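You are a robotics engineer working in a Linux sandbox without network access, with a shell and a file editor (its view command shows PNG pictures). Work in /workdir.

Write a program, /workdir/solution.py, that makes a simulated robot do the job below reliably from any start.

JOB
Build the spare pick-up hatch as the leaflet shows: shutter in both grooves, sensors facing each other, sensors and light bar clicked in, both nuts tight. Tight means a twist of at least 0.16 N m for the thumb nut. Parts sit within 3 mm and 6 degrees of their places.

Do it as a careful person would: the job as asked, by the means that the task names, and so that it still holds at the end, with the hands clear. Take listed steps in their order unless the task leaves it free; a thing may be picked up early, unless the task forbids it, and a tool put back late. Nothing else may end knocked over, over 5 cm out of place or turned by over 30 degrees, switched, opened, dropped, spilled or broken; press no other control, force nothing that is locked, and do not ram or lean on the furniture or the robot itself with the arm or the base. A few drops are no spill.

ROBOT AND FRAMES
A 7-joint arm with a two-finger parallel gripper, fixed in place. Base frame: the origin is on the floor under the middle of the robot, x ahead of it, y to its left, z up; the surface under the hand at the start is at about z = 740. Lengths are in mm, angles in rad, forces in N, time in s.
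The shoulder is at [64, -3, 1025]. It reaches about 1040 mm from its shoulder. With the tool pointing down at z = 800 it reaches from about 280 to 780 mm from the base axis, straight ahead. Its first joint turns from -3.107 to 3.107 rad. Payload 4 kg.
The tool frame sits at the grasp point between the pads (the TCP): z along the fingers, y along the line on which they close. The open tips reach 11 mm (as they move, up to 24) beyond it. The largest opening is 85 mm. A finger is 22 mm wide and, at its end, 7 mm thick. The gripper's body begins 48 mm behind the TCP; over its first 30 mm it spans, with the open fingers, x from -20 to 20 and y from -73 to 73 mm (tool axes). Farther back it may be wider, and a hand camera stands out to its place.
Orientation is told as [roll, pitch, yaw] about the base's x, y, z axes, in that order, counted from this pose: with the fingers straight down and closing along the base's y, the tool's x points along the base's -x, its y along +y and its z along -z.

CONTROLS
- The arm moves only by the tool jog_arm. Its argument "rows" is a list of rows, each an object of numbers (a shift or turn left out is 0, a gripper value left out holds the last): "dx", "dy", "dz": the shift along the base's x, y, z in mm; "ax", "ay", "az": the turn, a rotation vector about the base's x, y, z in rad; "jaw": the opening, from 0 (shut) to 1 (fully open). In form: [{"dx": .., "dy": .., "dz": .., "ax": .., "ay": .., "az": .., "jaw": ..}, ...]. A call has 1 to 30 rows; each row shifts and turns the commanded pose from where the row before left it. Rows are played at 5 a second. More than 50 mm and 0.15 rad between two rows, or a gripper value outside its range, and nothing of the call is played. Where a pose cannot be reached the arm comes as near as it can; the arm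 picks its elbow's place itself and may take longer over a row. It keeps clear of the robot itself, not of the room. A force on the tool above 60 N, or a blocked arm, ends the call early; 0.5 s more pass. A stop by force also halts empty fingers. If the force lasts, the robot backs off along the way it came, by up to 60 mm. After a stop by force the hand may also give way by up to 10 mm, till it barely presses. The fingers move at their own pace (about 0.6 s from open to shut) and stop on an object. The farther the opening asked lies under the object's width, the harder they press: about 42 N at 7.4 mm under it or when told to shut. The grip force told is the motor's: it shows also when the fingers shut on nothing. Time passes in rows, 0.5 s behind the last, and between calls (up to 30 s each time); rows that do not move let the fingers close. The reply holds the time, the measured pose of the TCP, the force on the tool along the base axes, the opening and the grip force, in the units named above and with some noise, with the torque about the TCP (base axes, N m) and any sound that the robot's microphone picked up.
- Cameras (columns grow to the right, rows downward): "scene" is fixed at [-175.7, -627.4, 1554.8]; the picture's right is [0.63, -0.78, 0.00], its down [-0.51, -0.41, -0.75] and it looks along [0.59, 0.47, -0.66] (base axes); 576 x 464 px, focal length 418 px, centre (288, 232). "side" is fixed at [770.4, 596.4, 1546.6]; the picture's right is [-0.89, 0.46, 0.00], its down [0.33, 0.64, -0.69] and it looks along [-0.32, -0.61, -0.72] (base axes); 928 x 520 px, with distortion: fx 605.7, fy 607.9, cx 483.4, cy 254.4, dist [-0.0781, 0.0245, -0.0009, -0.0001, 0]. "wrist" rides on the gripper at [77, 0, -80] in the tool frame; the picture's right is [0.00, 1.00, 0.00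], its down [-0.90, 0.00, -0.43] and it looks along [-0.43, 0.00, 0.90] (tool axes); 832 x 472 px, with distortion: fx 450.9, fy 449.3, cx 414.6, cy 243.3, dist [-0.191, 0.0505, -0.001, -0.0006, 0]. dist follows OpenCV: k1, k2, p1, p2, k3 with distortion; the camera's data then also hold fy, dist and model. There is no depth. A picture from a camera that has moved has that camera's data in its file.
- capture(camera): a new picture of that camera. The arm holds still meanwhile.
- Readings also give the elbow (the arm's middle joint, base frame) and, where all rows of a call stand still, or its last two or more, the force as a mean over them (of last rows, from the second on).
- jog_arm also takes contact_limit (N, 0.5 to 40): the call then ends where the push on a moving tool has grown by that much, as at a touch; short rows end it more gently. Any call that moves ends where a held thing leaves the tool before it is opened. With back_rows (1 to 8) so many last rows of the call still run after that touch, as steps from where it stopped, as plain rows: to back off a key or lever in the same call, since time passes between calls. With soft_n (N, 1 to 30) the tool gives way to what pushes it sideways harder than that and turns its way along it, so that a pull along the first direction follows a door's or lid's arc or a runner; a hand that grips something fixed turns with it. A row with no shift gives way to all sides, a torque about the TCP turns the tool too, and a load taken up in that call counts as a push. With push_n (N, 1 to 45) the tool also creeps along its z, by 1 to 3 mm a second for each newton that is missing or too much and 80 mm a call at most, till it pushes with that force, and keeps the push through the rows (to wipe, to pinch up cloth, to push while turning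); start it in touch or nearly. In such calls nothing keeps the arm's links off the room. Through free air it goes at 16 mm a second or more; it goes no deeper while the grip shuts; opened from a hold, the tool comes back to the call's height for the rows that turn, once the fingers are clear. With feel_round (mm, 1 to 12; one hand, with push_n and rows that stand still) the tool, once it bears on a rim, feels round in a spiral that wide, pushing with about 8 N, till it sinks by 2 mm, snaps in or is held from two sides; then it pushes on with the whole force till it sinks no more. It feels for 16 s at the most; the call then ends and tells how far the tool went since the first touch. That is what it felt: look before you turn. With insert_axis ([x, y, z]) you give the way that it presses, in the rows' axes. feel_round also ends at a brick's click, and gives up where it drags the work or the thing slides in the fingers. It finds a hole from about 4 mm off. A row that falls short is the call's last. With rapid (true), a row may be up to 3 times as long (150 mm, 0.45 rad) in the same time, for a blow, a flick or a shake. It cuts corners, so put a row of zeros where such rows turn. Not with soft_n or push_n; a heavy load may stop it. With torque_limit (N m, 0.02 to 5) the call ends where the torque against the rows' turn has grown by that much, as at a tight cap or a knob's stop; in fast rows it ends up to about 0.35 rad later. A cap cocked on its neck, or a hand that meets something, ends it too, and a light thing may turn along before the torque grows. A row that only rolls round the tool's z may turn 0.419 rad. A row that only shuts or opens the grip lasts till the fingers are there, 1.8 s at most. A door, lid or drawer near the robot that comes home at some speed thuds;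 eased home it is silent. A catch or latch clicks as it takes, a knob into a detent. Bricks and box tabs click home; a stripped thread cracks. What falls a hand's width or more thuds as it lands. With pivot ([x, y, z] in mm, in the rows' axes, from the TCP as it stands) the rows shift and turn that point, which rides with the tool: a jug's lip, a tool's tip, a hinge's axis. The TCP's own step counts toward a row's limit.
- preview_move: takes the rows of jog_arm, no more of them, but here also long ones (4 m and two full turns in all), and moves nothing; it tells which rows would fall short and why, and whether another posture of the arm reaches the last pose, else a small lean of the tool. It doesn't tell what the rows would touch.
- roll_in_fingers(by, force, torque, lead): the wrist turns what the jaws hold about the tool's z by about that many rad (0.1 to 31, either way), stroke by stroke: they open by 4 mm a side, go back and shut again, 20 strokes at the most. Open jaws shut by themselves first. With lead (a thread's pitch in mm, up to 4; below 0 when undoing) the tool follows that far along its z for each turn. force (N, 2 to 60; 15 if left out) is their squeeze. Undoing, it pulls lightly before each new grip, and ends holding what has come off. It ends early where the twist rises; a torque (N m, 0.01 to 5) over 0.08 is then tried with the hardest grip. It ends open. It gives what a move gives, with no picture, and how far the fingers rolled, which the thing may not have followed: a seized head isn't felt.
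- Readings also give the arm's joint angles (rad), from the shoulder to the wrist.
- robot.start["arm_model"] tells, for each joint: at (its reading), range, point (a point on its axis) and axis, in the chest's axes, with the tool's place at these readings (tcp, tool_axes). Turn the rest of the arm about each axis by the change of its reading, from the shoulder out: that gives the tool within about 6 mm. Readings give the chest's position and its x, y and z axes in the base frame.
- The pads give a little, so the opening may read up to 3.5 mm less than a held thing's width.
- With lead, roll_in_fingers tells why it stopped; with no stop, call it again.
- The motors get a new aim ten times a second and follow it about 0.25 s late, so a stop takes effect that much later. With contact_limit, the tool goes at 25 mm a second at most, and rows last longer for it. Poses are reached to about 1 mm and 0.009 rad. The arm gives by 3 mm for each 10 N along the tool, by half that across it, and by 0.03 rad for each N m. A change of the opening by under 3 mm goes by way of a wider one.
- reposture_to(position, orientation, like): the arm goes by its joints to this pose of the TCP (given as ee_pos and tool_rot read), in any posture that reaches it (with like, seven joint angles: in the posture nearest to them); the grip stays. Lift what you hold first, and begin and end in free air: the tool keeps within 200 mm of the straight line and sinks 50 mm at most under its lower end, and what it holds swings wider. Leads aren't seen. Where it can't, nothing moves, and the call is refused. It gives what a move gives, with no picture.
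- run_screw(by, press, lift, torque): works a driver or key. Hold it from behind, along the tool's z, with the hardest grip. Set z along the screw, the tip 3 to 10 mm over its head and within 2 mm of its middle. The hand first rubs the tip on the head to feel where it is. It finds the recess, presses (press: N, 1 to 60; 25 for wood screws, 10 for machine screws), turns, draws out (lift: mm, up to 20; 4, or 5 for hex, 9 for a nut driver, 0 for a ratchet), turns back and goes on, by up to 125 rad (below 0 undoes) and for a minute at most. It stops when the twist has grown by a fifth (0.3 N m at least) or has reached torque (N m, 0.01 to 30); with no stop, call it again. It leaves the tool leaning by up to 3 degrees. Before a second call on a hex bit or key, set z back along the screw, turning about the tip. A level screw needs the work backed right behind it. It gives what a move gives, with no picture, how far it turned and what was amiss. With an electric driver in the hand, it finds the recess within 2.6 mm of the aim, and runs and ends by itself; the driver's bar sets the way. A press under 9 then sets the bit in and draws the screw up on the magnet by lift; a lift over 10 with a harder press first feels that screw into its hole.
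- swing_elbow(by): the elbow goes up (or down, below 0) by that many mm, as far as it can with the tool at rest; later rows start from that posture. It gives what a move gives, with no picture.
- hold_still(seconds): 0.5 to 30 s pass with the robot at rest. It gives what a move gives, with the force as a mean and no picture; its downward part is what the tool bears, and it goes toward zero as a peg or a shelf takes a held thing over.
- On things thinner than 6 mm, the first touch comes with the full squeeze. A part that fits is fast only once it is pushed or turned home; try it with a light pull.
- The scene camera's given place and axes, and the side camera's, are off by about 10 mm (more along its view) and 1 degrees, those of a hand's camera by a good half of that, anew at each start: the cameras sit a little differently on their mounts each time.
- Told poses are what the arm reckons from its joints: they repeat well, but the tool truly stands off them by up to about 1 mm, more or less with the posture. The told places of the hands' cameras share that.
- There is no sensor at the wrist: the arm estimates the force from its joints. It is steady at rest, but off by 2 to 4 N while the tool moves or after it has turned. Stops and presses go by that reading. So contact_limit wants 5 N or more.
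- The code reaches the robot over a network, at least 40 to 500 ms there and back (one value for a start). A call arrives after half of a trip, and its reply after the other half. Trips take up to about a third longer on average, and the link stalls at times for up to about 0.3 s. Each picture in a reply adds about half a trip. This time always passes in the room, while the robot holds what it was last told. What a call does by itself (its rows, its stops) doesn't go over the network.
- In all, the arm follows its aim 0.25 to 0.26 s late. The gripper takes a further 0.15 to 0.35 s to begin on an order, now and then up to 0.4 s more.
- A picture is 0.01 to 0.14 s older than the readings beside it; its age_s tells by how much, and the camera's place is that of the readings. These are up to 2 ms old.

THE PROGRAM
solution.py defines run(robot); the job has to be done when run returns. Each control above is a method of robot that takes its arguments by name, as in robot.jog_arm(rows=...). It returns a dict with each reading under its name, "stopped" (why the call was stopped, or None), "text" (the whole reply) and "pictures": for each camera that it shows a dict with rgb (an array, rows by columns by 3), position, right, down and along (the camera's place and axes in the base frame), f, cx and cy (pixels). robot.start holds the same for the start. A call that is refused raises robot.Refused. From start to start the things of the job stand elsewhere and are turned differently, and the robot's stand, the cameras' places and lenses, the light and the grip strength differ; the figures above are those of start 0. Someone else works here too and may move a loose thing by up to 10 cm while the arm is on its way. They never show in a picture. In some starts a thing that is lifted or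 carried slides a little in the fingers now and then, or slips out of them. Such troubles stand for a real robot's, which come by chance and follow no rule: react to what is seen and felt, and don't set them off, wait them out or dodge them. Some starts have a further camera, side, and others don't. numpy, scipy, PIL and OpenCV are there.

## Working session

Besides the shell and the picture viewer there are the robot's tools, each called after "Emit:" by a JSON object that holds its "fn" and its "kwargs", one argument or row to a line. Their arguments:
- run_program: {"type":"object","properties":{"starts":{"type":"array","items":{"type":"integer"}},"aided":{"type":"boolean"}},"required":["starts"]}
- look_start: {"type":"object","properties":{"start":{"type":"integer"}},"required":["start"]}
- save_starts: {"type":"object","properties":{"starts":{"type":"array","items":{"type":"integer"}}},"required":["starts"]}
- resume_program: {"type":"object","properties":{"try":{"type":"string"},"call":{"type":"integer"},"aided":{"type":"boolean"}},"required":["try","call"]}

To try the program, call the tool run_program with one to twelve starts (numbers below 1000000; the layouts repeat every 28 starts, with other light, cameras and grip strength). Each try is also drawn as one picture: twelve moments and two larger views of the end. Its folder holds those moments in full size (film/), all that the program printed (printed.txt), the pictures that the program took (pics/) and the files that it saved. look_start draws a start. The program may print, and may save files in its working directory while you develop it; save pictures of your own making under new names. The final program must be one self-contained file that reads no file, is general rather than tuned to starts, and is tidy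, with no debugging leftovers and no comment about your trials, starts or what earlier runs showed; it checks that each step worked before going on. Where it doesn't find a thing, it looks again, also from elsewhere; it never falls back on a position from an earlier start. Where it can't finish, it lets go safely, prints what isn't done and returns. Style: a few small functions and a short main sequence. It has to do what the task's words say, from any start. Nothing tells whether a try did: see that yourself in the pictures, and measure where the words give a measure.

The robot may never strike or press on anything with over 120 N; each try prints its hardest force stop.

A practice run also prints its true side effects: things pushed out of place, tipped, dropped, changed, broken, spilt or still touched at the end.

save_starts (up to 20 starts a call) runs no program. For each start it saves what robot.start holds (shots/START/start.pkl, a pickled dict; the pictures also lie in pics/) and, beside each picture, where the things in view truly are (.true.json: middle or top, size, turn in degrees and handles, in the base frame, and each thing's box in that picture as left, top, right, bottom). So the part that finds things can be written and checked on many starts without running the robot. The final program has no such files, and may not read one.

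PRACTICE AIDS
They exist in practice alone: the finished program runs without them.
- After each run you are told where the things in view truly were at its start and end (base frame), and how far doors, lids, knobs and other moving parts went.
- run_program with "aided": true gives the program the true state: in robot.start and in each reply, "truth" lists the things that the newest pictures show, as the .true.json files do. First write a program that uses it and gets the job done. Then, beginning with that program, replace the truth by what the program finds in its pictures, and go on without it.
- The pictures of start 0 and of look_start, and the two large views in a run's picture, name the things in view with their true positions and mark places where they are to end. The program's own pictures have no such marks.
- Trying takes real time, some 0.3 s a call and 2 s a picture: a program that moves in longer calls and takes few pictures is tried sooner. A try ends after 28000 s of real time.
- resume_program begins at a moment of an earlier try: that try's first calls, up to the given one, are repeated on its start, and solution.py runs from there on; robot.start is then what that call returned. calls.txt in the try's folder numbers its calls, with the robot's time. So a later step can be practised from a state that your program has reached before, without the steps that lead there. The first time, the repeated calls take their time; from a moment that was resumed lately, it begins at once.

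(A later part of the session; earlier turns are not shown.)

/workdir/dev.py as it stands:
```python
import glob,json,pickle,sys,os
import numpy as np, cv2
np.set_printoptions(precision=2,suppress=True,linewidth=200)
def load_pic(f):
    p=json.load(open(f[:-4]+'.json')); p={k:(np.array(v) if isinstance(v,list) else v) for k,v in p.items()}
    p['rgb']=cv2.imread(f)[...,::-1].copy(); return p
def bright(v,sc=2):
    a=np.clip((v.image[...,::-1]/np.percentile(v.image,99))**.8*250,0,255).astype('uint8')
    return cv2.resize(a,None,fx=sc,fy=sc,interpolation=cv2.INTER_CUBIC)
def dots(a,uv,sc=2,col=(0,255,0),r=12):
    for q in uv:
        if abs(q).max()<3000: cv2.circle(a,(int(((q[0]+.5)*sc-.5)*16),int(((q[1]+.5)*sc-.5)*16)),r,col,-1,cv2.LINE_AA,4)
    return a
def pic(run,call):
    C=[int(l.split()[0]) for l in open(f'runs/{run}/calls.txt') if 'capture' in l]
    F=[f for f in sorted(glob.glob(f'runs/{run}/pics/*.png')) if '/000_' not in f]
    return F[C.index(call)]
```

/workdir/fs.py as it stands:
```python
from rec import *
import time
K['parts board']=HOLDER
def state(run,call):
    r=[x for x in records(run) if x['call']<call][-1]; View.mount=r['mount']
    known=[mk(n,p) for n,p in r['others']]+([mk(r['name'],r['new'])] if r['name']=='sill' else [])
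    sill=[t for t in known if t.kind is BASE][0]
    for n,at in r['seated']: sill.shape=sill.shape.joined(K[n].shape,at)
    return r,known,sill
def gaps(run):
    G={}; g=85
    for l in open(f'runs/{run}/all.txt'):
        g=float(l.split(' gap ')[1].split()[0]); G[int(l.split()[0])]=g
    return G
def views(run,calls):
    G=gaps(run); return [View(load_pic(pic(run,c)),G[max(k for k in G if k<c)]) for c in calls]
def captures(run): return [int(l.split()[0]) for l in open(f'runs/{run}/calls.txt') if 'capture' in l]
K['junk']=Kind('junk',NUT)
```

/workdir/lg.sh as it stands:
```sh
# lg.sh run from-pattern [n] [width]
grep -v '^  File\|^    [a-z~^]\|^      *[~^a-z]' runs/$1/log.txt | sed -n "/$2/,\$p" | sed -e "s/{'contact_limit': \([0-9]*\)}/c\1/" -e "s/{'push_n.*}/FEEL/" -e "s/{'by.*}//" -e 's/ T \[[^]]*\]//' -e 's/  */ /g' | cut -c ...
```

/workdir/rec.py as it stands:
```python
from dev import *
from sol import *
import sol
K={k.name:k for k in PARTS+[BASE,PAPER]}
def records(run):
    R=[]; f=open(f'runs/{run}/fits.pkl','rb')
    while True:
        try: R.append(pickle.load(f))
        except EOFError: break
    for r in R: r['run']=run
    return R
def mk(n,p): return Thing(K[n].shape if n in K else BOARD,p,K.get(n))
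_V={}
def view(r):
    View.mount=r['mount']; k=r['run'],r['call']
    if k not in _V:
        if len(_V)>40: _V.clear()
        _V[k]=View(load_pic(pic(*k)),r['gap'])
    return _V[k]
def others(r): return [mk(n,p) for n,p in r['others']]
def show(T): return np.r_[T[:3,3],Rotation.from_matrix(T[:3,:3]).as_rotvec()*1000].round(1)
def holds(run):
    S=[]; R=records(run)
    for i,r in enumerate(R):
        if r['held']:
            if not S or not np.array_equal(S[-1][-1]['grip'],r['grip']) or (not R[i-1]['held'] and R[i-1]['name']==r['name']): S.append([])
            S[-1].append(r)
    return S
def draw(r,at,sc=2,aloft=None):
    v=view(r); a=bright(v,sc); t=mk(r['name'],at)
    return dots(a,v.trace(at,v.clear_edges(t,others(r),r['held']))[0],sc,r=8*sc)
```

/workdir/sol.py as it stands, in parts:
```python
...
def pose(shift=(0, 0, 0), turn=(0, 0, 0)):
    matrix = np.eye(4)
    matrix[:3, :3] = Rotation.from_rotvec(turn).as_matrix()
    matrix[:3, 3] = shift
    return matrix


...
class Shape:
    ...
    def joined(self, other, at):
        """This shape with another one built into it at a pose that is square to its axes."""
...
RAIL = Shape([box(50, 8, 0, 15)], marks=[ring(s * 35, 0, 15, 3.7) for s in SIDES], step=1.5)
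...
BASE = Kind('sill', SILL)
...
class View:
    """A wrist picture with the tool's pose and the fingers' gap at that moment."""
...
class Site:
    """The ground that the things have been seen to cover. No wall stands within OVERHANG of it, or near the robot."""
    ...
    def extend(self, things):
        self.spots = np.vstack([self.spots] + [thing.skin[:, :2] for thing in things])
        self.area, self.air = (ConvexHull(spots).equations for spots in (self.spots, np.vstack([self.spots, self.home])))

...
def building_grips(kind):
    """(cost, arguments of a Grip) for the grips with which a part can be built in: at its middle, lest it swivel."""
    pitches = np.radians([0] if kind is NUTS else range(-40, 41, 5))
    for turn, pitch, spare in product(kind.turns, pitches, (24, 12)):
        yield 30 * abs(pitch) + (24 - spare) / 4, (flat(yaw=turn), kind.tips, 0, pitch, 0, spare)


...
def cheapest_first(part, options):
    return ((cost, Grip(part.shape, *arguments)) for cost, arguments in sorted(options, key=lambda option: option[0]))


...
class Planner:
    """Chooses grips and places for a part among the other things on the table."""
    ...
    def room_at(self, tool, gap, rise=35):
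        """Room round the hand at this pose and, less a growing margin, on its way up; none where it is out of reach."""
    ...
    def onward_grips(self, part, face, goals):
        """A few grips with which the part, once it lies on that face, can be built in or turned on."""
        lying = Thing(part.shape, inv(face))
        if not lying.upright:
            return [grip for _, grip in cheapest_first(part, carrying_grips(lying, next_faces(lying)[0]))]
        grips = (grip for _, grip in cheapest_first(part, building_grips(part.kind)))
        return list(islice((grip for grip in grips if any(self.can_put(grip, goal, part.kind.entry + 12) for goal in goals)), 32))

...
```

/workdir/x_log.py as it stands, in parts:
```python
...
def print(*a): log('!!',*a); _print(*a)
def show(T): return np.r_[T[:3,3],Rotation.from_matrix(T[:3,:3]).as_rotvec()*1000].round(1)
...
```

Emit:
{"fn": "run_program", "kwargs": {
  "starts": [56,66,67,72,77,79,81,82],
  "aided": true
}}

```text
start 56: the program ran to its end; ended at 964 s after 277 calls; force stops 0; side effects: none; picture: runs/030_start56/film.png
truly, at the start (base frame, mm): hatch sill middle [601.0, -87.0, 839.0], turned 7.0 degrees; door guide middle [529.0, 255.0, 832.0], turned -180.0 degrees; cup rail middle [620.0, -514.0, 747.0], turned -156.0 degrees; door guide middle [514.0, 167.0, 832.0], turned 160.0 degrees; cup rail middle [499.0, -506.0, 747.0], turned -165.0 degrees; bay grid middle [386.0, -466.0, 746.0], turned 36.0 degrees; shutter pane middle [584.0, 200.0, 828.0], turned -100.0 degrees; head bar middle [505.0, -323.0, 751.0], turned -1.0 degrees; beam sender middle [277.0, 78.0, 756.0], turned -63.0 degrees; beam receiver middle [316.0, 207.0, 756.0], turned -104.0 degrees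; thumb nut middle [335.0, -91.0, 746.0], turned 136.0 degrees; thumb nut middle [407.0, 180.0, 746.0], turned 57.0 degrees; light bar middle [423.0, -251.0, 748.0], turned -161.0 degrees
truly, at the end (base frame, mm): hatch sill middle [601.0, -87.0, 839.0], turned 7.0 degrees; door guide middle [733.0, -6.0, 833.0], turned -173.0 degrees; cup rail middle [695.0, -94.0, 760.0], turned -173.0 degrees; door guide middle [454.0, -39.0, 833.0], turned 7.0 degrees; cup rail middle [512.0, -115.0, 760.0], turned -173.0 degrees; bay grid middle [603.0, -104.0, 759.0], turned 7.0 degrees; shutter pane middle [593.0, -22.0, 829.0], turned -173.0 degrees; head bar middle [594.0, -23.0, 924.0], turned 7.0 degrees; beam sender middle [476.0, -120.0, 769.0], turned 6.0 degrees; beam receiver middle [731.0, -90.0, 769.0], turned 7.0 degrees; thumb nut middle [736.0, -6.0, 937.0], turned 123.0 degrees; thumb nut middle [452.0, -39.0, 937.0], turned 175.0 degrees; light bar middle [594.0, -23.0, 940.0], turned -173.0 degrees; parts board middle [551.0, 205.0, 761.0], turned -100.0 degrees
thumb nut: the fingers missed it
The hatch is built.

start 66: the program ran to its end; ended at 1676 s after 534 calls; force stops 0; side effects: none; picture: runs/030_start66/film.png
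truly, at the start (base frame, mm): hatch sill middle [407.0, 377.0, 839.0], turned -136.0 degrees; door guide middle [205.0, 645.0, 832.0], turned -125.0 degrees; cup rail middle [742.0, 107.0, 747.0], turned -109.0 degrees; door guide middle [267.0, 582.0, 832.0], turned -145.0 degrees; cup rail middle [551.0, 307.0, 747.0], turned -154.0 degrees; bay grid middle [708.0, -36.0, 746.0], turned -29.0 degrees; shutter pane middle [281.0, 658.0, 828.0], turned -45.0 degrees; head bar middle [574.0, 199.0, 751.0], turned 48.0 degrees; beam sender middle [279.0, 439.0, 756.0], turned 144.0 degrees; beam receiver middle [88.0, 501.0, 756.0], turned -145.0 degrees; thumb nut middle [388.0, 767.0, 746.0], turned 108.0 degrees; thumb nut middle [251.0, 513.0, 746.0], turned 53.0 degrees; light bar middle [697.0, 212.0, 748.0], turned -142.0 degrees
truly, at the end (base frame, mm): hatch sill middle [407.0, 377.0, 839.0], turned -136.0 degrees; door guide middle [351.0, 232.0, 833.0], turned 45.0 degrees; cup rail middle [460.0, 454.0, 760.0], turned 45.0 degrees; door guide middle [551.0, 428.0, 833.0], turned -136.0 degrees; cup rail middle [329.0, 325.0, 760.0], turned -135.0 degrees; bay grid middle [394.0, 390.0, 759.0], turned 45.0 degrees; shutter pane middle [451.0, 331.0, 829.0], turned -136.0 degrees; head bar middle [453.0, 331.0, 924.0], turned 44.0 degrees; beam sender middle [486.0, 479.0, 769.0], turned -135.0 degrees; beam receiver middle [302.0, 300.0, 769.0], turned -135.0 degrees; thumb nut middle [350.0, 230.0, 937.0], turned 170.0 degrees; thumb nut middle [554.0, 430.0, 937.0], turned 170.0 degrees; light bar middle [453.0, 331.0, 940.0], turned -136.0 degrees; hatch leaflet middle [779.0, 454.0, 873.0], turned -46.0 degrees
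sender: stopped in row 23: the held thing left the tool; the commanded pose is now the measured one
door guide: stopped in row 21: the held thing left the tool; the commanded pose is now the measured one
door guide: it is not where it was seen
head bar: it does not sit in its place
The hatch is built.

start 67: the program ran to its end; ended at 961 s after 298 calls; force stops 0; side effects: none; picture: runs/030_start67/film.png
truly, at the start (base frame, mm): hatch sill middle [481.0, -94.0, 839.0], turned -87.0 degrees; door guide middle [508.0, 293.0, 832.0], turned -180.0 degrees; cup rail middle [481.0, -605.0, 747.0], turned -30.0 degrees; door guide middle [492.0, 205.0, 832.0], turned 160.0 degrees; cup rail middle [518.0, -457.0, 747.0], turned -107.0 degrees; bay grid middle [382.0, -508.0, 746.0], turned -175.0 degrees; shutter pane middle [563.0, 238.0, 828.0], turned -100.0 degrees; head bar middle [477.0, -293.0, 751.0], turned 178.0 degrees; beam sender middle [404.0, 120.0, 756.0], turned 59.0 degrees; beam receiver middle [404.0, 369.0, 756.0], turned 19.0 degrees; thumb nut middle [372.0, 228.0, 746.0], turned 89.0 degrees; thumb nut middle [273.0, -10.0, 746.0], turned -55.0 degrees; light bar middle [349.0, -385.0, 748.0], turned -152.0 degrees; parts board middle [531.0, 244.0, 761.0], turned -100.0 degrees
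truly, at the end (base frame, mm): hatch sill middle [481.0, -94.0, 839.0], turned -87.0 degrees; door guide middle [540.0, 49.0, 833.0], turned -86.0 degrees; cup rail middle [459.0, -3.0, 760.0], turned 92.0 degrees; door guide middle [552.0, -231.0, 833.0], turned 93.0 degrees; cup rail middle [467.0, -187.0, 760.0], turned -88.0 degrees; bay grid middle [463.0, -95.0, 759.0], turned 92.0 degrees; shutter pane middle [546.0, -91.0, 829.0], turned 93.0 degrees; head bar middle [546.0, -90.0, 924.0], turned -87.0 degrees; beam sender middle [457.0, 34.0, 769.0], turned -87.0 degrees; beam receiver middle [469.0, -223.0, 769.0], turned -88.0 degrees; thumb nut middle [552.0, -233.0, 937.0], turned 114.0 degrees; thumb nut middle [539.0, 52.0, 937.0], turned 28.0 degrees; light bar middle [546.0, -90.0, 940.0], turned 93.0 degrees; hatch leaflet middle [820.0, -325.0, 873.0], turned -89.0 degrees
cup rail: the fingers missed it
The hatch is built.

start 72: the program ran to its end; ended at 871 s after 270 calls; force stops 0; side effects: none; picture: runs/030_start72/film.png
truly, at the start (base frame, mm): hatch sill middle [579.0, -71.0, 839.0], turned -6.0 degrees; door guide middle [592.0, 307.0, 832.0], turned -155.0 degrees; cup rail middle [417.0, -216.0, 747.0], turned 82.0 degrees; door guide middle [616.0, 221.0, 832.0], turned -175.0 degrees; cup rail middle [720.0, -419.0, 747.0], turned 0.0 degrees; bay grid middle [425.0, -455.0, 746.0], turned 107.0 degrees; shutter pane middle [666.0, 280.0, 828.0], turned -75.0 degrees; head bar middle [537.0, -271.0, 751.0], turned 2.0 degrees; beam sender middle [791.0, 47.0, 756.0], turned -48.0 degrees; beam receiver middle [372.0, -7.0, 756.0], turned 79.0 degrees; thumb nut middle [488.0, 101.0, 746.0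], turned 75.0 degrees; thumb nut middle [437.0, 133.0, 746.0], turned 16.0 degrees; light bar middle [612.0, -413.0, 748.0], turned 91.0 degrees; parts board middle [634.0, 272.0, 761.0], turned -75.0 degrees
truly, at the end (base frame, mm): hatch sill middle [580.0, -71.0, 839.0], turned -6.0 degrees; door guide middle [447.0, 9.0, 833.0], turned -6.0 degrees; cup rail middle [487.0, -78.0, 760.0], turned -6.0 degrees; door guide middle [725.0, -20.0, 833.0], turned 174.0 degrees; cup rail middle [669.0, -97.0, 760.0], turned 174.0 degrees; bay grid middle [578.0, -88.0, 759.0], turned 174.0 degrees; shutter pane middle [585.0, -5.0, 829.0], turned 174.0 degrees; head bar middle [587.0, -6.0, 924.0], turned -6.0 degrees; beam sender middle [450.0, -75.0, 769.0], turned -6.0 degrees; beam receiver middle [705.0, -102.0, 769.0], turned -6.0 degrees; thumb nut middle [444.0, 9.0, 937.0], turned -179.0 degrees; thumb nut middle [729.0, -21.0, 937.0], turned 120.0 degrees; light bar middle [587.0, -6.0, 940.0], turned 174.0 degrees; parts board middle [633.0, 271.0, 761.0], turned -75.0 degrees
head bar: it does not sit in its place
The hatch is built.

start 77: the program ran to its end; ended at 1024 s after 296 calls; force stops 0; side effects: none; picture: runs/030_start77/film.png
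truly, at the start (base frame, mm): hatch sill middle [379.0, -47.0, 839.0], turned -107.0 degrees; door guide middle [496.0, 337.0, 832.0], turned -163.0 degrees; cup rail middle [427.0, -363.0, 747.0], turned 131.0 degrees; door guide middle [507.0, 248.0, 832.0], turned 177.0 degrees; cup rail middle [560.0, -372.0, 747.0], turned 97.0 degrees; bay grid middle [307.0, -367.0, 746.0], turned 73.0 degrees; shutter pane middle [565.0, 300.0, 828.0], turned -83.0 degrees; head bar middle [437.0, -266.0, 751.0], turned -3.0 degrees; beam sender middle [334.0, 296.0, 756.0], turned 142.0 degrees; beam receiver middle [354.0, 175.0, 756.0], turned -52.0 degrees; thumb nut middle [616.0, -3.0, 746.0], turned -77.0 degrees; thumb nut middle [544.0, 6.0, 746.0], turned 97.0 degrees; light bar middle [460.0, -498.0, 748.0], turned 47.0 degrees
truly, at the end (base frame, mm): hatch sill middle [379.0, -47.0, 839.0], turned -107.0 degrees; door guide middle [400.0, -200.0, 833.0], turned 73.0 degrees; cup rail middle [335.0, -129.0, 760.0], turned 73.0 degrees; door guide middle [483.0, 68.0, 833.0], turned -107.0 degrees; cup rail middle [389.0, 46.0, 760.0], turned 73.0 degrees; bay grid middle [362.0, -41.0, 759.0], turned -107.0 degrees; shutter pane middle [442.0, -66.0, 829.0], turned -107.0 degrees; head bar middle [441.0, -67.0, 924.0], turned 73.0 degrees; beam sender middle [400.0, 81.0, 769.0], turned -107.0 degrees; beam receiver middle [324.0, -165.0, 769.0], turned -107.0 degrees; thumb nut middle [399.0, -203.0, 937.0], turned 23.0 degrees; thumb nut middle [483.0, 70.0, 937.0], turned -101.0 degrees; light bar middle [441.0, -67.0, 940.0], turned -107.0 degrees
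The hatch is built.

start 79: the program ran to its end; ended at 990 s after 305 calls; force stops 0; side effects: none; picture: runs/030_start79/film.png
truly, at the start (base frame, mm): hatch sill middle [367.0, 310.0, 839.0], turned 131.0 degrees; door guide middle [154.0, 615.0, 832.0], turned -104.0 degrees; cup rail middle [689.0, 150.0, 747.0], turned -39.0 degrees; door guide middle [235.0, 579.0, 832.0], turned -124.0 degrees; cup rail middle [621.0, 218.0, 747.0], turned -103.0 degrees; bay grid middle [756.0, 71.0, 746.0], turned -19.0 degrees; shutter pane middle [221.0, 655.0, 828.0], turned -24.0 degrees; head bar middle [506.0, 411.0, 751.0], turned 130.0 degrees; beam sender middle [439.0, 579.0, 756.0], turned -35.0 degrees; beam receiver middle [94.0, 434.0, 756.0], turned -85.0 degrees; thumb nut middle [299.0, 162.0, 746.0], turned 31.0 degrees; thumb nut middle [190.0, 297.0, 746.0], turned -171.0 degrees; light bar middle [616.0, -85.0, 748.0], turned 120.0 degrees; hatch leaflet middle [820.0, 358.0, 873.0], turned -50.0 degrees
truly, at the end (base frame, mm): hatch sill middle [367.0, 310.0, 839.0], turned 131.0 degrees; door guide middle [409.0, 161.0, 833.0], turned 131.0 degrees; cup rail middle [440.0, 252.0, 760.0], turned -50.0 degrees; door guide middle [226.0, 375.0, 833.0], turned -50.0 degrees; cup rail middle [321.0, 392.0, 760.0], turned -49.0 degrees; bay grid middle [380.0, 322.0, 759.0], turned 131.0 degrees; shutter pane middle [318.0, 268.0, 829.0], turned -49.0 degrees; head bar middle [317.0, 267.0, 924.0], turned 131.0 degrees; beam sender middle [464.0, 224.0, 769.0], turned 131.0 degrees; beam receiver middle [297.0, 419.0, 769.0], turned 131.0 degrees; thumb nut middle [410.0, 159.0, 937.0], turned 174.0 degrees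; thumb nut middle [224.0, 376.0, 937.0], turned -71.0 degrees; light bar middle [317.0, 267.0, 940.0], turned -49.0 degrees
sender: it is not where it was seen
The hatch is built.

start 81: the program ran to its end; ended at 2718 s after 922 calls; force stops 0; side effects: none; picture: runs/030_start81/film.png
truly, at the start (base frame, mm): hatch sill middle [464.0, 263.0, 839.0], turned 124.0 degrees; door guide middle [234.0, 593.0, 832.0], turned -127.0 degrees; cup rail middle [806.0, 81.0, 747.0], turned -48.0 degrees; door guide middle [294.0, 528.0, 832.0], turned -147.0 degrees; cup rail middle [767.0, -56.0, 747.0], turned -70.0 degrees; bay grid middle [891.0, 26.0, 746.0], turned 137.0 degrees; shutter pane middle [312.0, 604.0, 828.0], turned -47.0 degrees; head bar middle [853.0, 184.0, 751.0], turned -44.0 degrees; beam sender middle [237.0, 494.0, 756.0], turned -43.0 degrees; beam receiver middle [643.0, 415.0, 756.0], turned 165.0 degrees; thumb nut middle [449.0, 603.0, 746.0], turned 149.0 degrees; thumb nut middle [291.0, 226.0, 746.0], turned -96.0 degrees; light bar middle [693.0, 135.0, 748.0], turned 71.0 degrees; parts board middle [287.0, 581.0, 761.0], turned -47.0 degrees
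truly, at the end (base frame, mm): hatch sill middle [464.0, 263.0, 839.0], turned 124.0 degrees; door guide middle [234.0, 593.0, 832.0], turned -127.0 degrees; cup rail middle [369.0, 179.0, 790.0], turned 90.0 degrees; door guide middle [294.0, 528.0, 832.0], turned -147.0 degrees; cup rail middle [530.0, 195.0, 760.0], turned -56.0 degrees; bay grid middle [478.0, 273.0, 759.0], turned 124.0 degrees; shutter pane middle [312.0, 604.0, 828.0], turned -47.0 degrees; head bar middle [759.0, 91.0, 751.0], turned 45.0 degrees; beam sender middle [237.0, 494.0, 756.0], turned -43.0 degrees; beam receiver middle [643.0, 415.0, 756.0], turned 165.0 degrees; thumb nut middle [449.0, 603.0, 746.0], turned 149.0 degrees; thumb nut middle [291.0, 226.0, 746.0], turned -96.0 degrees; light bar middle [608.0, 88.0, 748.0], turned 45.0 degrees
bay grid: the fingers missed it
cup rail: the fingers missed it
cup rail: it is not where it was seen
cup rail: there is no way to take it
cup rail: no grip leads to its place
cup rail: no grip leads to its place
cup rail: no grip leads to its place
cup rail: no grip leads to its place
Stopped: the cup rail could not be put in its place. Not built in: cup rail, sender, receiver, door guide, door guide, shutter, head bar, thumb nut, thumb nut, light bar

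start 82: the program ran to its end; ended at 947 s after 294 calls; force stops 0; side effects: none; picture: runs/030_start82/film.png
truly, at the start (base frame, mm): hatch sill middle [370.0, 207.0, 839.0], turned 137.0 degrees; door guide middle [143.0, 553.0, 832.0], turned -131.0 degrees; cup rail middle [526.0, 254.0, 747.0], turned -101.0 degrees; door guide middle [199.0, 485.0, 832.0], turned -151.0 degrees; cup rail middle [848.0, 75.0, 747.0], turned 37.0 degrees; bay grid middle [669.0, 85.0, 746.0], turned 30.0 degrees; shutter pane middle [221.0, 559.0, 828.0], turned -51.0 degrees; head bar middle [603.0, 130.0, 751.0], turned 43.0 degrees; beam sender middle [399.0, 504.0, 756.0], turned 119.0 degrees; beam receiver middle [16.0, 484.0, 756.0], turned -43.0 degrees; thumb nut middle [85.0, 422.0, 746.0], turned -70.0 degrees; thumb nut middle [536.0, 369.0, 746.0], turned 57.0 degrees; light bar middle [719.0, -85.0, 748.0], turned 18.0 degrees; parts board middle [195.0, 539.0, 761.0], turned -51.0 degrees
truly, at the end (base frame, mm): hatch sill middle [370.0, 207.0, 839.0], turned 137.0 degrees; door guide middle [224.0, 255.0, 833.0], turned -43.0 degrees; cup rail middle [316.0, 282.0, 760.0], turned -43.0 degrees; door guide middle [429.0, 63.0, 833.0], turned 137.0 degrees; cup rail middle [451.0, 157.0, 760.0], turned -43.0 degrees; bay grid middle [383.0, 219.0, 759.0], turned -43.0 degrees; shutter pane middle [327.0, 159.0, 829.0], turned 137.0 degrees; head bar middle [327.0, 159.0, 924.0], turned -43.0 degrees; beam sender middle [477.0, 132.0, 769.0], turned 137.0 degrees; beam receiver middle [289.0, 307.0, 769.0], turned 137.0 degrees; thumb nut middle [431.0, 62.0, 937.0], turned -23.0 degrees; thumb nut middle [222.0, 257.0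, 937.0], turned 171.0 degrees; light bar middle [327.0, 159.0, 940.0], turned -43.0 degrees
The hatch is built.
```

```bash
cd /workdir && sh lg.sh 030_start81 'things' 75 200
```

```text
things [('sill', 465, 262, 123), ('leaflet', 889, 366, -44), ('head bar', 853, 182, 136), ('door guide', 237, 593, -128), ('door guide', 297, 527, -148), ('parts board', 286, 578, -48), ('shutter', 31
== bay grid [ 891. 24.1 744.3 0.2 0.5 2399.8] call 40 t 71.8
 take w 56.0 80.0 tool [ 8.4 0. 28.3] axis [-0.5 0. -0.87] wrist [723.55 1.1 2.06]
 #44 fit bay grid 0.62 [ 6.6 -0.6 -0.3 0.1 -0.2 -9.6] true-est [-4.1 -0.4 5.3] tilt 0
 #48 jog_ 2 124.2 [879.1, 34.9, 774.5] F [-2.3, 1.9, 1.2] gap 5.9 32.0 stopped in row 2: the held thing left the tool
!! bay grid: the fingers missed it
found again bay grid call 64 [ 879. -0.3 744.4 0.2 0.2 2529.9] up [0. 0. 1.] askew False [([879.0, 1.0, 746.0], 0, [740.0, 752.0])]
== bay grid [ 879. -0.3 744.4 0.2 0.2 2529.9] call 64 t 165.7
 take w 56.0 80.0 tool [ 7.1 -0. 28.2] axis [-0.42 0. -0.91] wrist [711.14 1. -0.86]
 #68 fit bay grid 0.86 [ 0.9 -0.1 -0.7 0. 0.5 1.4] true-est [-0.8 -0.4 3.7] tilt 0
 #72 memo 0.63 2168 [-0.5 -0.2 0.3] true-est [-1.5 -0.6 3.2] tilt 0
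 #75 hold [-0.1 0.1 -0.2] true-est [-0.9 1.1 4.1] tilt 0
 #75 fit sill 0.46 [-0.2 -0.6 -0.1 -0.3 -0.1 -0.2] true-est [-2.7 0.8 2.9] tilt 0
 #78 hold [-0. 0. -1.1] true-est [-1.1 1.1 3.8] tilt 2
 lower to -3: 2.2 [ 1.1 0.2 2.1 4.3 -1.2 -5. ] F [-1.4, 1.2, 0.4]
 #81 fit sill 0.52 [-0.1 -0.2 0.1 0.2 -0.1 -1.5] true-est [-2.9 1. 3. ] tilt 0
 #81 fit bay grid 0.92 [ 2.6 0.8 -0.4 0.2 2.6 1.3] true-est [-1. 1. 3.5] tilt 0
 seated [ 2.6 -17.2 12.2 0.2 2.6 1.3]
== cup rail [806.1 79. 744.2 -0. 0.1 732.8] call 81 t 211.0
 take w 16.0 40.0 tool [-3.3 0. 30.2] axis [ 0.17 0. -0.98] wrist [706.99 1.19 0.71]
 #84 fit cup rail 0.63 [ 3.1 13.6 -0. -0. -0.1 3. ] true-est [ 0.9 -11.1 4.1] tilt 0
!! cup rail: the fingers missed it
found again cup rail call 102 [757.2 154.5 744.4 -0. 0. 758.1] up [0. 0. 1.] askew False [([756.0, 156.0, 747.0], 0, [740.0, 755.0]), ([767.0, -56.0, 747.0], 0, [740.0, 755.0])]
== cup rail [766.3 -57.6 744.1 -0. 0.1 341.6] call 102 t 264.2
 take w 16.0 40.0 tool [ 0. 0. 28.6] axis [ 0. 0. -1.] wrist [711. 1.35 0.42]
 #106 fit cup rail 0.87 [ 1.3 1.2 -0. -0. -0.1 -1.6] true-est [-0.1 -0. 4.6] tilt 0
 #110 memo 0.70 347 [0.4 0. 0. ] true-est [-0.1 -0.4 3.7] tilt 0
 #113 hold [ 0. -0. 0.1] true-est [-1.7 -0.3 5. ] tilt 0
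 #113 fit sill 0.68 [-0.5 0.3 -0.3 -0. -0. 1.3] true-est [-0.7 -1.9 3.5] tilt 0
 #116 hold [ 0. -0. 0.1] true-est [-1.6 -0.1 3.8] tilt 0
 lower to -3: 10.8 [ 0.1 -0.2 10.7 -2.6 2. 1.9] F [-0.9, -0.7, 0.5]
 #117 jog_ 3 FEEL 304.9 [529.9, 194.8, 786.6] F [-0.8, 0.5, -0.4] gap 16.1 32.7 the tool went since the first touch: [-0.4, 1.2, -10.0] stopped in row 3: it sank and bears again, or is held from two s
 #119 hold [-0. 0. -0.4] true-est [-1.3 0.5 3.9] tilt 0
 lower to -3: 1.1 [0.3 1.4 0.8 6.3 5.4 1.6] F [-0.4, 0.0, 0.3]
 #122 fit sill 0.82 [-0.6 -0.3 0.1 0.3 -2.4 -1.1] true-est [-1.1 -2.7 4. ] tilt 0
 #122 fit cup rail 0.76 [-0.2 2.1 0. -0. -0.7 -1.3] true-est [-1. 0.7 4.3] tilt 0
 seated [ -89.9 -17.8 12.6 -0.6 -0.5 -1572.1]
== cup rail [757.2 154.5 744.4 -0. 0. 758.1] call 122 t 310.1
 fetch to None
 fetch to [610. 90. 744.3 0. 0. 785.4]
 take w 14.0 38.0 tool [-21.6 0. 27.2] axis [ 0. 0. -1.] wrist [638.8 1.05 1.06]
 #125 fit light bar 0.84 [ 3.9 1.4 0. -0. 0. -3.1] true-est [-2.3 0.5 4.4] tilt 0
 #129 memo 0.82 665 [ 0. -0. 0.1] true-est [-1.9 -0.5 4.3] tilt 0
 fetch to None
 fetch to [ 760. 90. 744.3 -0. -0. -2356.2]
 take w 26.0 50.0 tool [113.3 -0. 29. ] axis [-0.34 0. -0.94] wrist [718.21 1.28 -1.33]
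 #138 fit head bar 0.50 [-0. 0.1 -0.1 0. -0.1 3. ] true-est [-2. -0.5 4.7] tilt 0
!! cup rail: it is not where it was seen
found again head bar call 153 [ 853.6 182. 744.3 0.1 -0.1 2376.5] up [0. 0. 1.] askew False [([853.0, 184.0, 751.0], 0, [740.0, 763.0])]
== cup rail [757.2 154.5 744.4 -0. 0. 758.1] call 153 t 455.7
 fetch to None
 fetch to [ 760. 90. 744.3 -0. -0. -2356.2]
 take w 26.0 50.0 tool [113.3 -0. 29. ] axis [-0.34 0. -0.94] wrist [718.9 1.28 -1.33]
 #157 fit head bar 0.80 [-0. -0.2 -0.2 -0. -0.1 -0.2] true-est [-2.7 0.5 4.3] tilt 0
 #162 memo 0.56 1009 [-0.3 -0.1 0.2] true-est [-2.6 -0.6 2.8] tilt 0
 fetch to None
!! cup rail: there is no way to take it
found again cup rail call 183 [ 758.1 155.1 759.4 2920. 1158.9 -0. ] up [-0. -0. -1.] askew False [([756.0, 156.0, 747.0], 0, [740.0, 755.0]), ([530.0, 195.0, 760.0], 0, [753.0, 768.0])]
== cup rail [ 758.1 155.1 759.4 2920. 1158.9 -0. ] call 183 t 591.8
 fetch to [ 604.7 24.7 794.3 -613.9 1482.2 613.9]
 take w 16.0 28.0 tool [-43.1 0. -14. ] axis [0.57 0. 0.82] wrist [537.48 0.45 1.74]
 #186 fit cup rail 0.88 [-0.1 -0.7 0.2 0. 0. -1.7] true-est [-1. -1.3 4.7] tilt 0
 #191 memo 0.23 311 [-0.3 0. 0. ] true-est [-2.5 -1.3 2.4] tilt 0
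found again cup rail call 212 [ 617.9 39.1 794.4 616.5 -1481.3 616.4] up [1. 0. 0.] askew False [([612.0, 35.0, 790.0], 90, [740.0, 840.0]), ([530.0, 195.0, 760.0], 0, [753.0, 768.0])]
 fetch to [ 645.3 65.3 794.3 613.9 -1482.2 613.9]
 take w 16.0 40.0 tool [44.6 0. 7.5] axis [-1. 0. 0.] wrist [567.34 0.97 0.73]
 #215 fit cup rail 0.84 [ 0.1 1.1 -1.4 21. -0.1 -0. ] true-est [-0.9 -0.4 4.5] tilt 90
 #219 memo 0.78 205 [0.4 0. 0.1] true-est [-1.3 -0.5 4.2] tilt 90
found again cup rail call 238 [ 645.4 63.1 794.4 593.4 -1488. 593.4] up [1. 0. 0.] askew False [([639.0, 59.0, 790.0], 90, [740.0, 840.0]), ([530.0, 195.0, 760.0], 0, [753.0, 768.0])]
 fetch to [ 675.3 95.3 794.3 613.9 -1482.2 613.9]
 take w 16.0 40.0 tool [44.6 0. 7.5] axis [-1. 0. 0.] wrist [595.87 1.04 0.66]
 #241 fit cup rail 0.76 [ 0.1 1.8 -1.6 62.9 -0.1 -0. ] true-est [-1.6 -0.2 4.5] tilt 90
 #245 memo 0.82 217 [ 0.6 -0. 0.4] true-est [-1.1 -0.8 4.8] tilt 90
found again cup rail call 264 [ 674.9 92.8 794.4 622.3 -1479.6 622.4] up [1. 0. 0.] askew False [([669.0, 89.0, 790.0], 90, [740.0, 840.0]), ([530.0, 195.0, 760.0], 0, [753.0, 768.0])]
 fetch to [ 675.3 95.3 794.3 613.9 -1482.2 613.9]
```

```bash
cd /workdir && for r in 56 67; do grep -B4 -A3 'fingers missed' runs/030_start$r/log.txt | sed -e 's/  */ /g' | cut -c1-200; done; grep -h -B3 'does not sit' runs/030_start{66,72}/log.txt | sed -e 's/  */ /g' | cut -c1-200
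```

```text
 seated [ -0.1 64.7 172.6 -0. 0. -3138.5]
== thumb nut [ 332.8 -91.1 739.9 0. 0. 1869.6] call 194 t 453.4
 take w 23.8 47.8 tool [ 0. 0. 26.8] axis [ 0. 0. -1.] wrist [292.17 0.21 -0.16]
 #197 fit thumb nut 0.86 [ 0.2 0.3 0. 0. -0. 0. ] true-est [ 2.2 -1.2 -0.1] tilt 0
!! thumb nut: the fingers missed it
found again thumb nut call 215 [ 372.9 -36.9 739.9 -0. -0. 2381. ] up [0. 0. 1.] askew False [([375.0, -37.0, 746.0], 0, [740.0, 752.0]), ([407.0, 180.0, 746.0], 0, [740.0, 752.0])]
== thumb nut [ 404.2 179.6 739.9 -0. -0. 1022.4] call 215 t 507.1
 take w 23.8 47.8 tool [ 0. 0. 26.8] axis [ 0. 0. -1.] wrist [391.61 0.44 -0.24]
 seated [ -0.2 -17.8 12.9 0.3 0.8 -3.7]
== cup rail [ 519.2 -459.3 739.6 -0. 0. 2852.7] call 39 t 97.8
 take w 16.0 40.0 tool [ 1.7 -0. 29.5] axis [-0.09 0. -1. ] wrist [626.63 0.93 0.55]
 #42 fit cup rail 0.91 [ 1.2 -1.6 0.1 -0. 0. 1.3] true-est [-0.6 -0.3 0.2] tilt 0
!! cup rail: the fingers missed it
found again cup rail call 60 [ 466.2 -528.3 739.6 0. -0. 2880. ] up [0. 0. 1.] askew False [([481.0, -605.0, 747.0], 0, [740.0, 755.0]), ([465.0, -526.0, 747.0], 0, [740.0, 755.0])]
== cup rail [ 482.8 -608.4 739.7 0. 0. 1048.1] call 60 t 154.1
 take w 16.0 40.0 tool [ 3.3 -0. 30.2] axis [-0.17 0. -0.98] wrist [720.09 1.34 -1.23]
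 lower to -3: 0.8 [ 0.8 0.2 0.4 -1.4 2. 0.3] F [-0.9, -0.9, 3.8]
 #446 fit sill 0.97 [-0. 0. 0. -0.4 0.1 0.4] true-est [0.1 0.8 0.1] tilt 0
 #446 fit head bar 0.91 [ 3. 0.1 0. -0.4 0.2 -0.4] true-est [-2.2 0.9 0.7] tilt 0
!! head bar: it does not sit in its place
--
 lower to -3: 1.3 [ 0.6 -0.4 0.6 1.3 -4.1 0.4] F [-0.9, -0.4, 3.9]
 #202 fit sill 0.75 [-0.1 0. 0.1 -0.4 0.7 -0.2] true-est [-1.3 0.5 0.1] tilt 0
 #202 fit head bar 0.90 [ 2.9 -0.3 0.1 0.1 -0.1 1.9] true-est [-3.1 -0.2 0.8] tilt 0
!! head bar: it does not sit in its place
```

```bash
cd /workdir && grep things runs/030_start{56,66,67,72,77,79,81,82}/log.txt | sed -e 's/things.*table/table/' ; grep things runs/030_start81/log.txt | cut -c1-700; cat t8.py; cat > t34.py <<'E'
from fs import *
run='030_start81'
r=[x for x in records(run) if x['call']==125][0]; View.mount=r['mount']
known=[mk(n,p) for n,p in r['others']]+[mk(r['name'],r['old'])]
sill=[t for t in known if t.kind is BASE][0]
for n,at in r['seated']: sill.shape=sill.shape.joined(K[n].shape,at); print(n,show(at))
rail=[t for t in known if t.kind.name=='cup rail'][0]; print(show(rail.pose),show(sill.pose))
site=Site(); site.extend(known); P=Planner([t for t in known if t is not rail],744.3,site)
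goals=[sill.pose@s for s in rail.kind.seats[1]]
print(len(P.onward_grips(rail,RAIL.faces[0],goals)))
for c,g in list(cheapest_first(rail,building_grips(rail.kind)))[:10]:
    print(round(c,1),[round(P.room_at(x@g.tool,g.width+11,23),1) for x in goals],round(P.room_at(rail.pose@g.approach,g.opening),1))
E
timeout 300 python t34.py
```

```text
runs/030_start56/log.txt:table 739.9201283390596 mount [ 2.   0.7  2.   1.5  8.5 -0.2]
runs/030_start66/log.txt:table 740.5631992483293 mount [ 2.6  1.3 -7.2 -0.2 -3.3  1.5]
runs/030_start67/log.txt:table 739.6638324169911 mount [ 1.  -3.7  2.2 -8.4  0.2  0.2]
runs/030_start72/log.txt:table 740.5752904134847 mount [ 3.1  1.1  1.4 -4.6  6.4 -7.2]
runs/030_start77/log.txt:table 740.2785840707548 mount [  2.4  -3.2   1.5 -14.3  12.7   3.9]
runs/030_start79/log.txt:table 739.7007877099618 mount [ -3.6  -5.4  -4.6   4.9  -1.9 -11.1]
runs/030_start81/log.txt:table 744.3418816179746 mount [-2.4 -7.7  5.5  0.3  0.8  7.2]
runs/030_start82/log.txt:table 739.0813868417155 mount [-0.9  0.4 -9.4 -3.3  4.8  2.7]
things [('sill', 465, 262, 123), ('leaflet', 889, 366, -44), ('head bar', 853, 182, 136), ('door guide', 237, 593, -128), ('door guide', 297, 527, -148), ('parts board', 286, 578, -48), ('shutter', 314, 603, -48), ('bay grid', 891, 24, 137), ('light bar', 693, 133, 71), ('cup rail', 806, 79, 42), ('cup rail', 766, -58, 20), ('sender', 237, 495, -45), ('receiver', 643, 413, -15), ('thumb nut', 292, 225, 0), ('thumb nut', 450, 602, 29)] table 744.3418816179746 mount [-2.4 -7.7  5.5  0.3  0.8  7.2]
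from dev import *
from sol import *
import sol,time,glob,sys,pickle
from tw import world
np.set_printoptions(precision=2,suppress=True,linewidth=200)
class FA: 
    def __init__(s): s.robot=None; s.aim=np.eye(4); s.aim[2,3]=1200; s.gap=85
    def __getattr__(s,n): return lambda *a,**k:None
def sweeps(d):
    fs=sorted(glob.glob(f'runs/{d}/pics/*wrist.png'))[1:]; V=[]
    for f in fs[:27]:
        v=View(load_pic(f),85.3)
        if abs((v.tool@TOLD_MOUNT)[2,3]-1180)>5: break
        V.append(v)
    return [V[i:i+9] for i in range(0,len(V)-8,9)]
def offline(d):
    View.mount=TOLD_MOUNT; S=sweeps(d); W=world(int(d.split('start')[1])%28); t0=time.time()
    b=Bench.__new__(Bench); b.arm=FA(); b.things=[]; b.table=740.; b.sill=b.held=None; b.site=Site()
    c=S[0][4].camera; sol.work_bearing=lambda r:np.arctan2(c[1,3],c[0,3]-60); sol.leaned_into_reach=lambda t:t
    n=[0]
    def sw(b,r):
        n[0]+=1
        if n[0]>1: o.append('sweep for '+str([k.name for k in missing(b)]))
        if n[0]>len(S): raise Failed('no more')
        return S[n[0]-1]
    sol.sweep=sw
    o=[]
    try: survey(b)
    except Failed as e: o.append(str(e))
    for th in b.things:
        k=th.kind
        e=min([(norm((th.pose-w.pose)[:2,3]),np.degrees(step_between(th.pose,w.pose)[5])) for w in W if w.shape is th.shape and (th.shape is not SENSOR or w.kind is k)]+[(999,0)])
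        bad=e[0]>4 or (abs(e[1])>4 and th.shape in(SILL,SENSOR,GUIDE))
        o.append(f'{k.name.split()[-1]}:{e[0]:.1f}'+(f'!!({e[1]:.0f})' if bad and th.shape is not LEAFLET else ''))
    print(d,f'{time.time()-t0:.0f}s',f'{b.table:.1f}',*o,flush=True)
    pickle.dump([(t.kind.name,t.pose) for t in b.things],open(f'runs/{d}/found.pkl','wb'))
    return b,S,W
if __name__=='__main__':
    for d in sys.argv[1:]: offline(d)
bay grid [  2.6 -17.2  12.2   0.2   2.6   1.3]
cup rail [  -89.9   -17.8    12.6    -0.6    -0.5 -1572.1]
[757.2 154.5 744.4  -0.    0.  758.1] [ 466.3  261.5  744.4    2.7   -1.1 2151.8]
0
0.0 [0, np.float64(0.9)] 12
0.0 [np.float64(0.9), 0] 12
2.6 [0, np.float64(1.0)] 12
2.6 [0, np.float64(1.0)] 0
2.6 [np.float64(1.0), 0] 0
2.6 [np.float64(1.0), 0] 12
3.0 [0, np.float64(0.9)] 12
3.0 [np.float64(0.9), 0] 12
5.2 [0, np.float64(1.2)] 12
5.2 [0, np.float64(1.1)] 0
```

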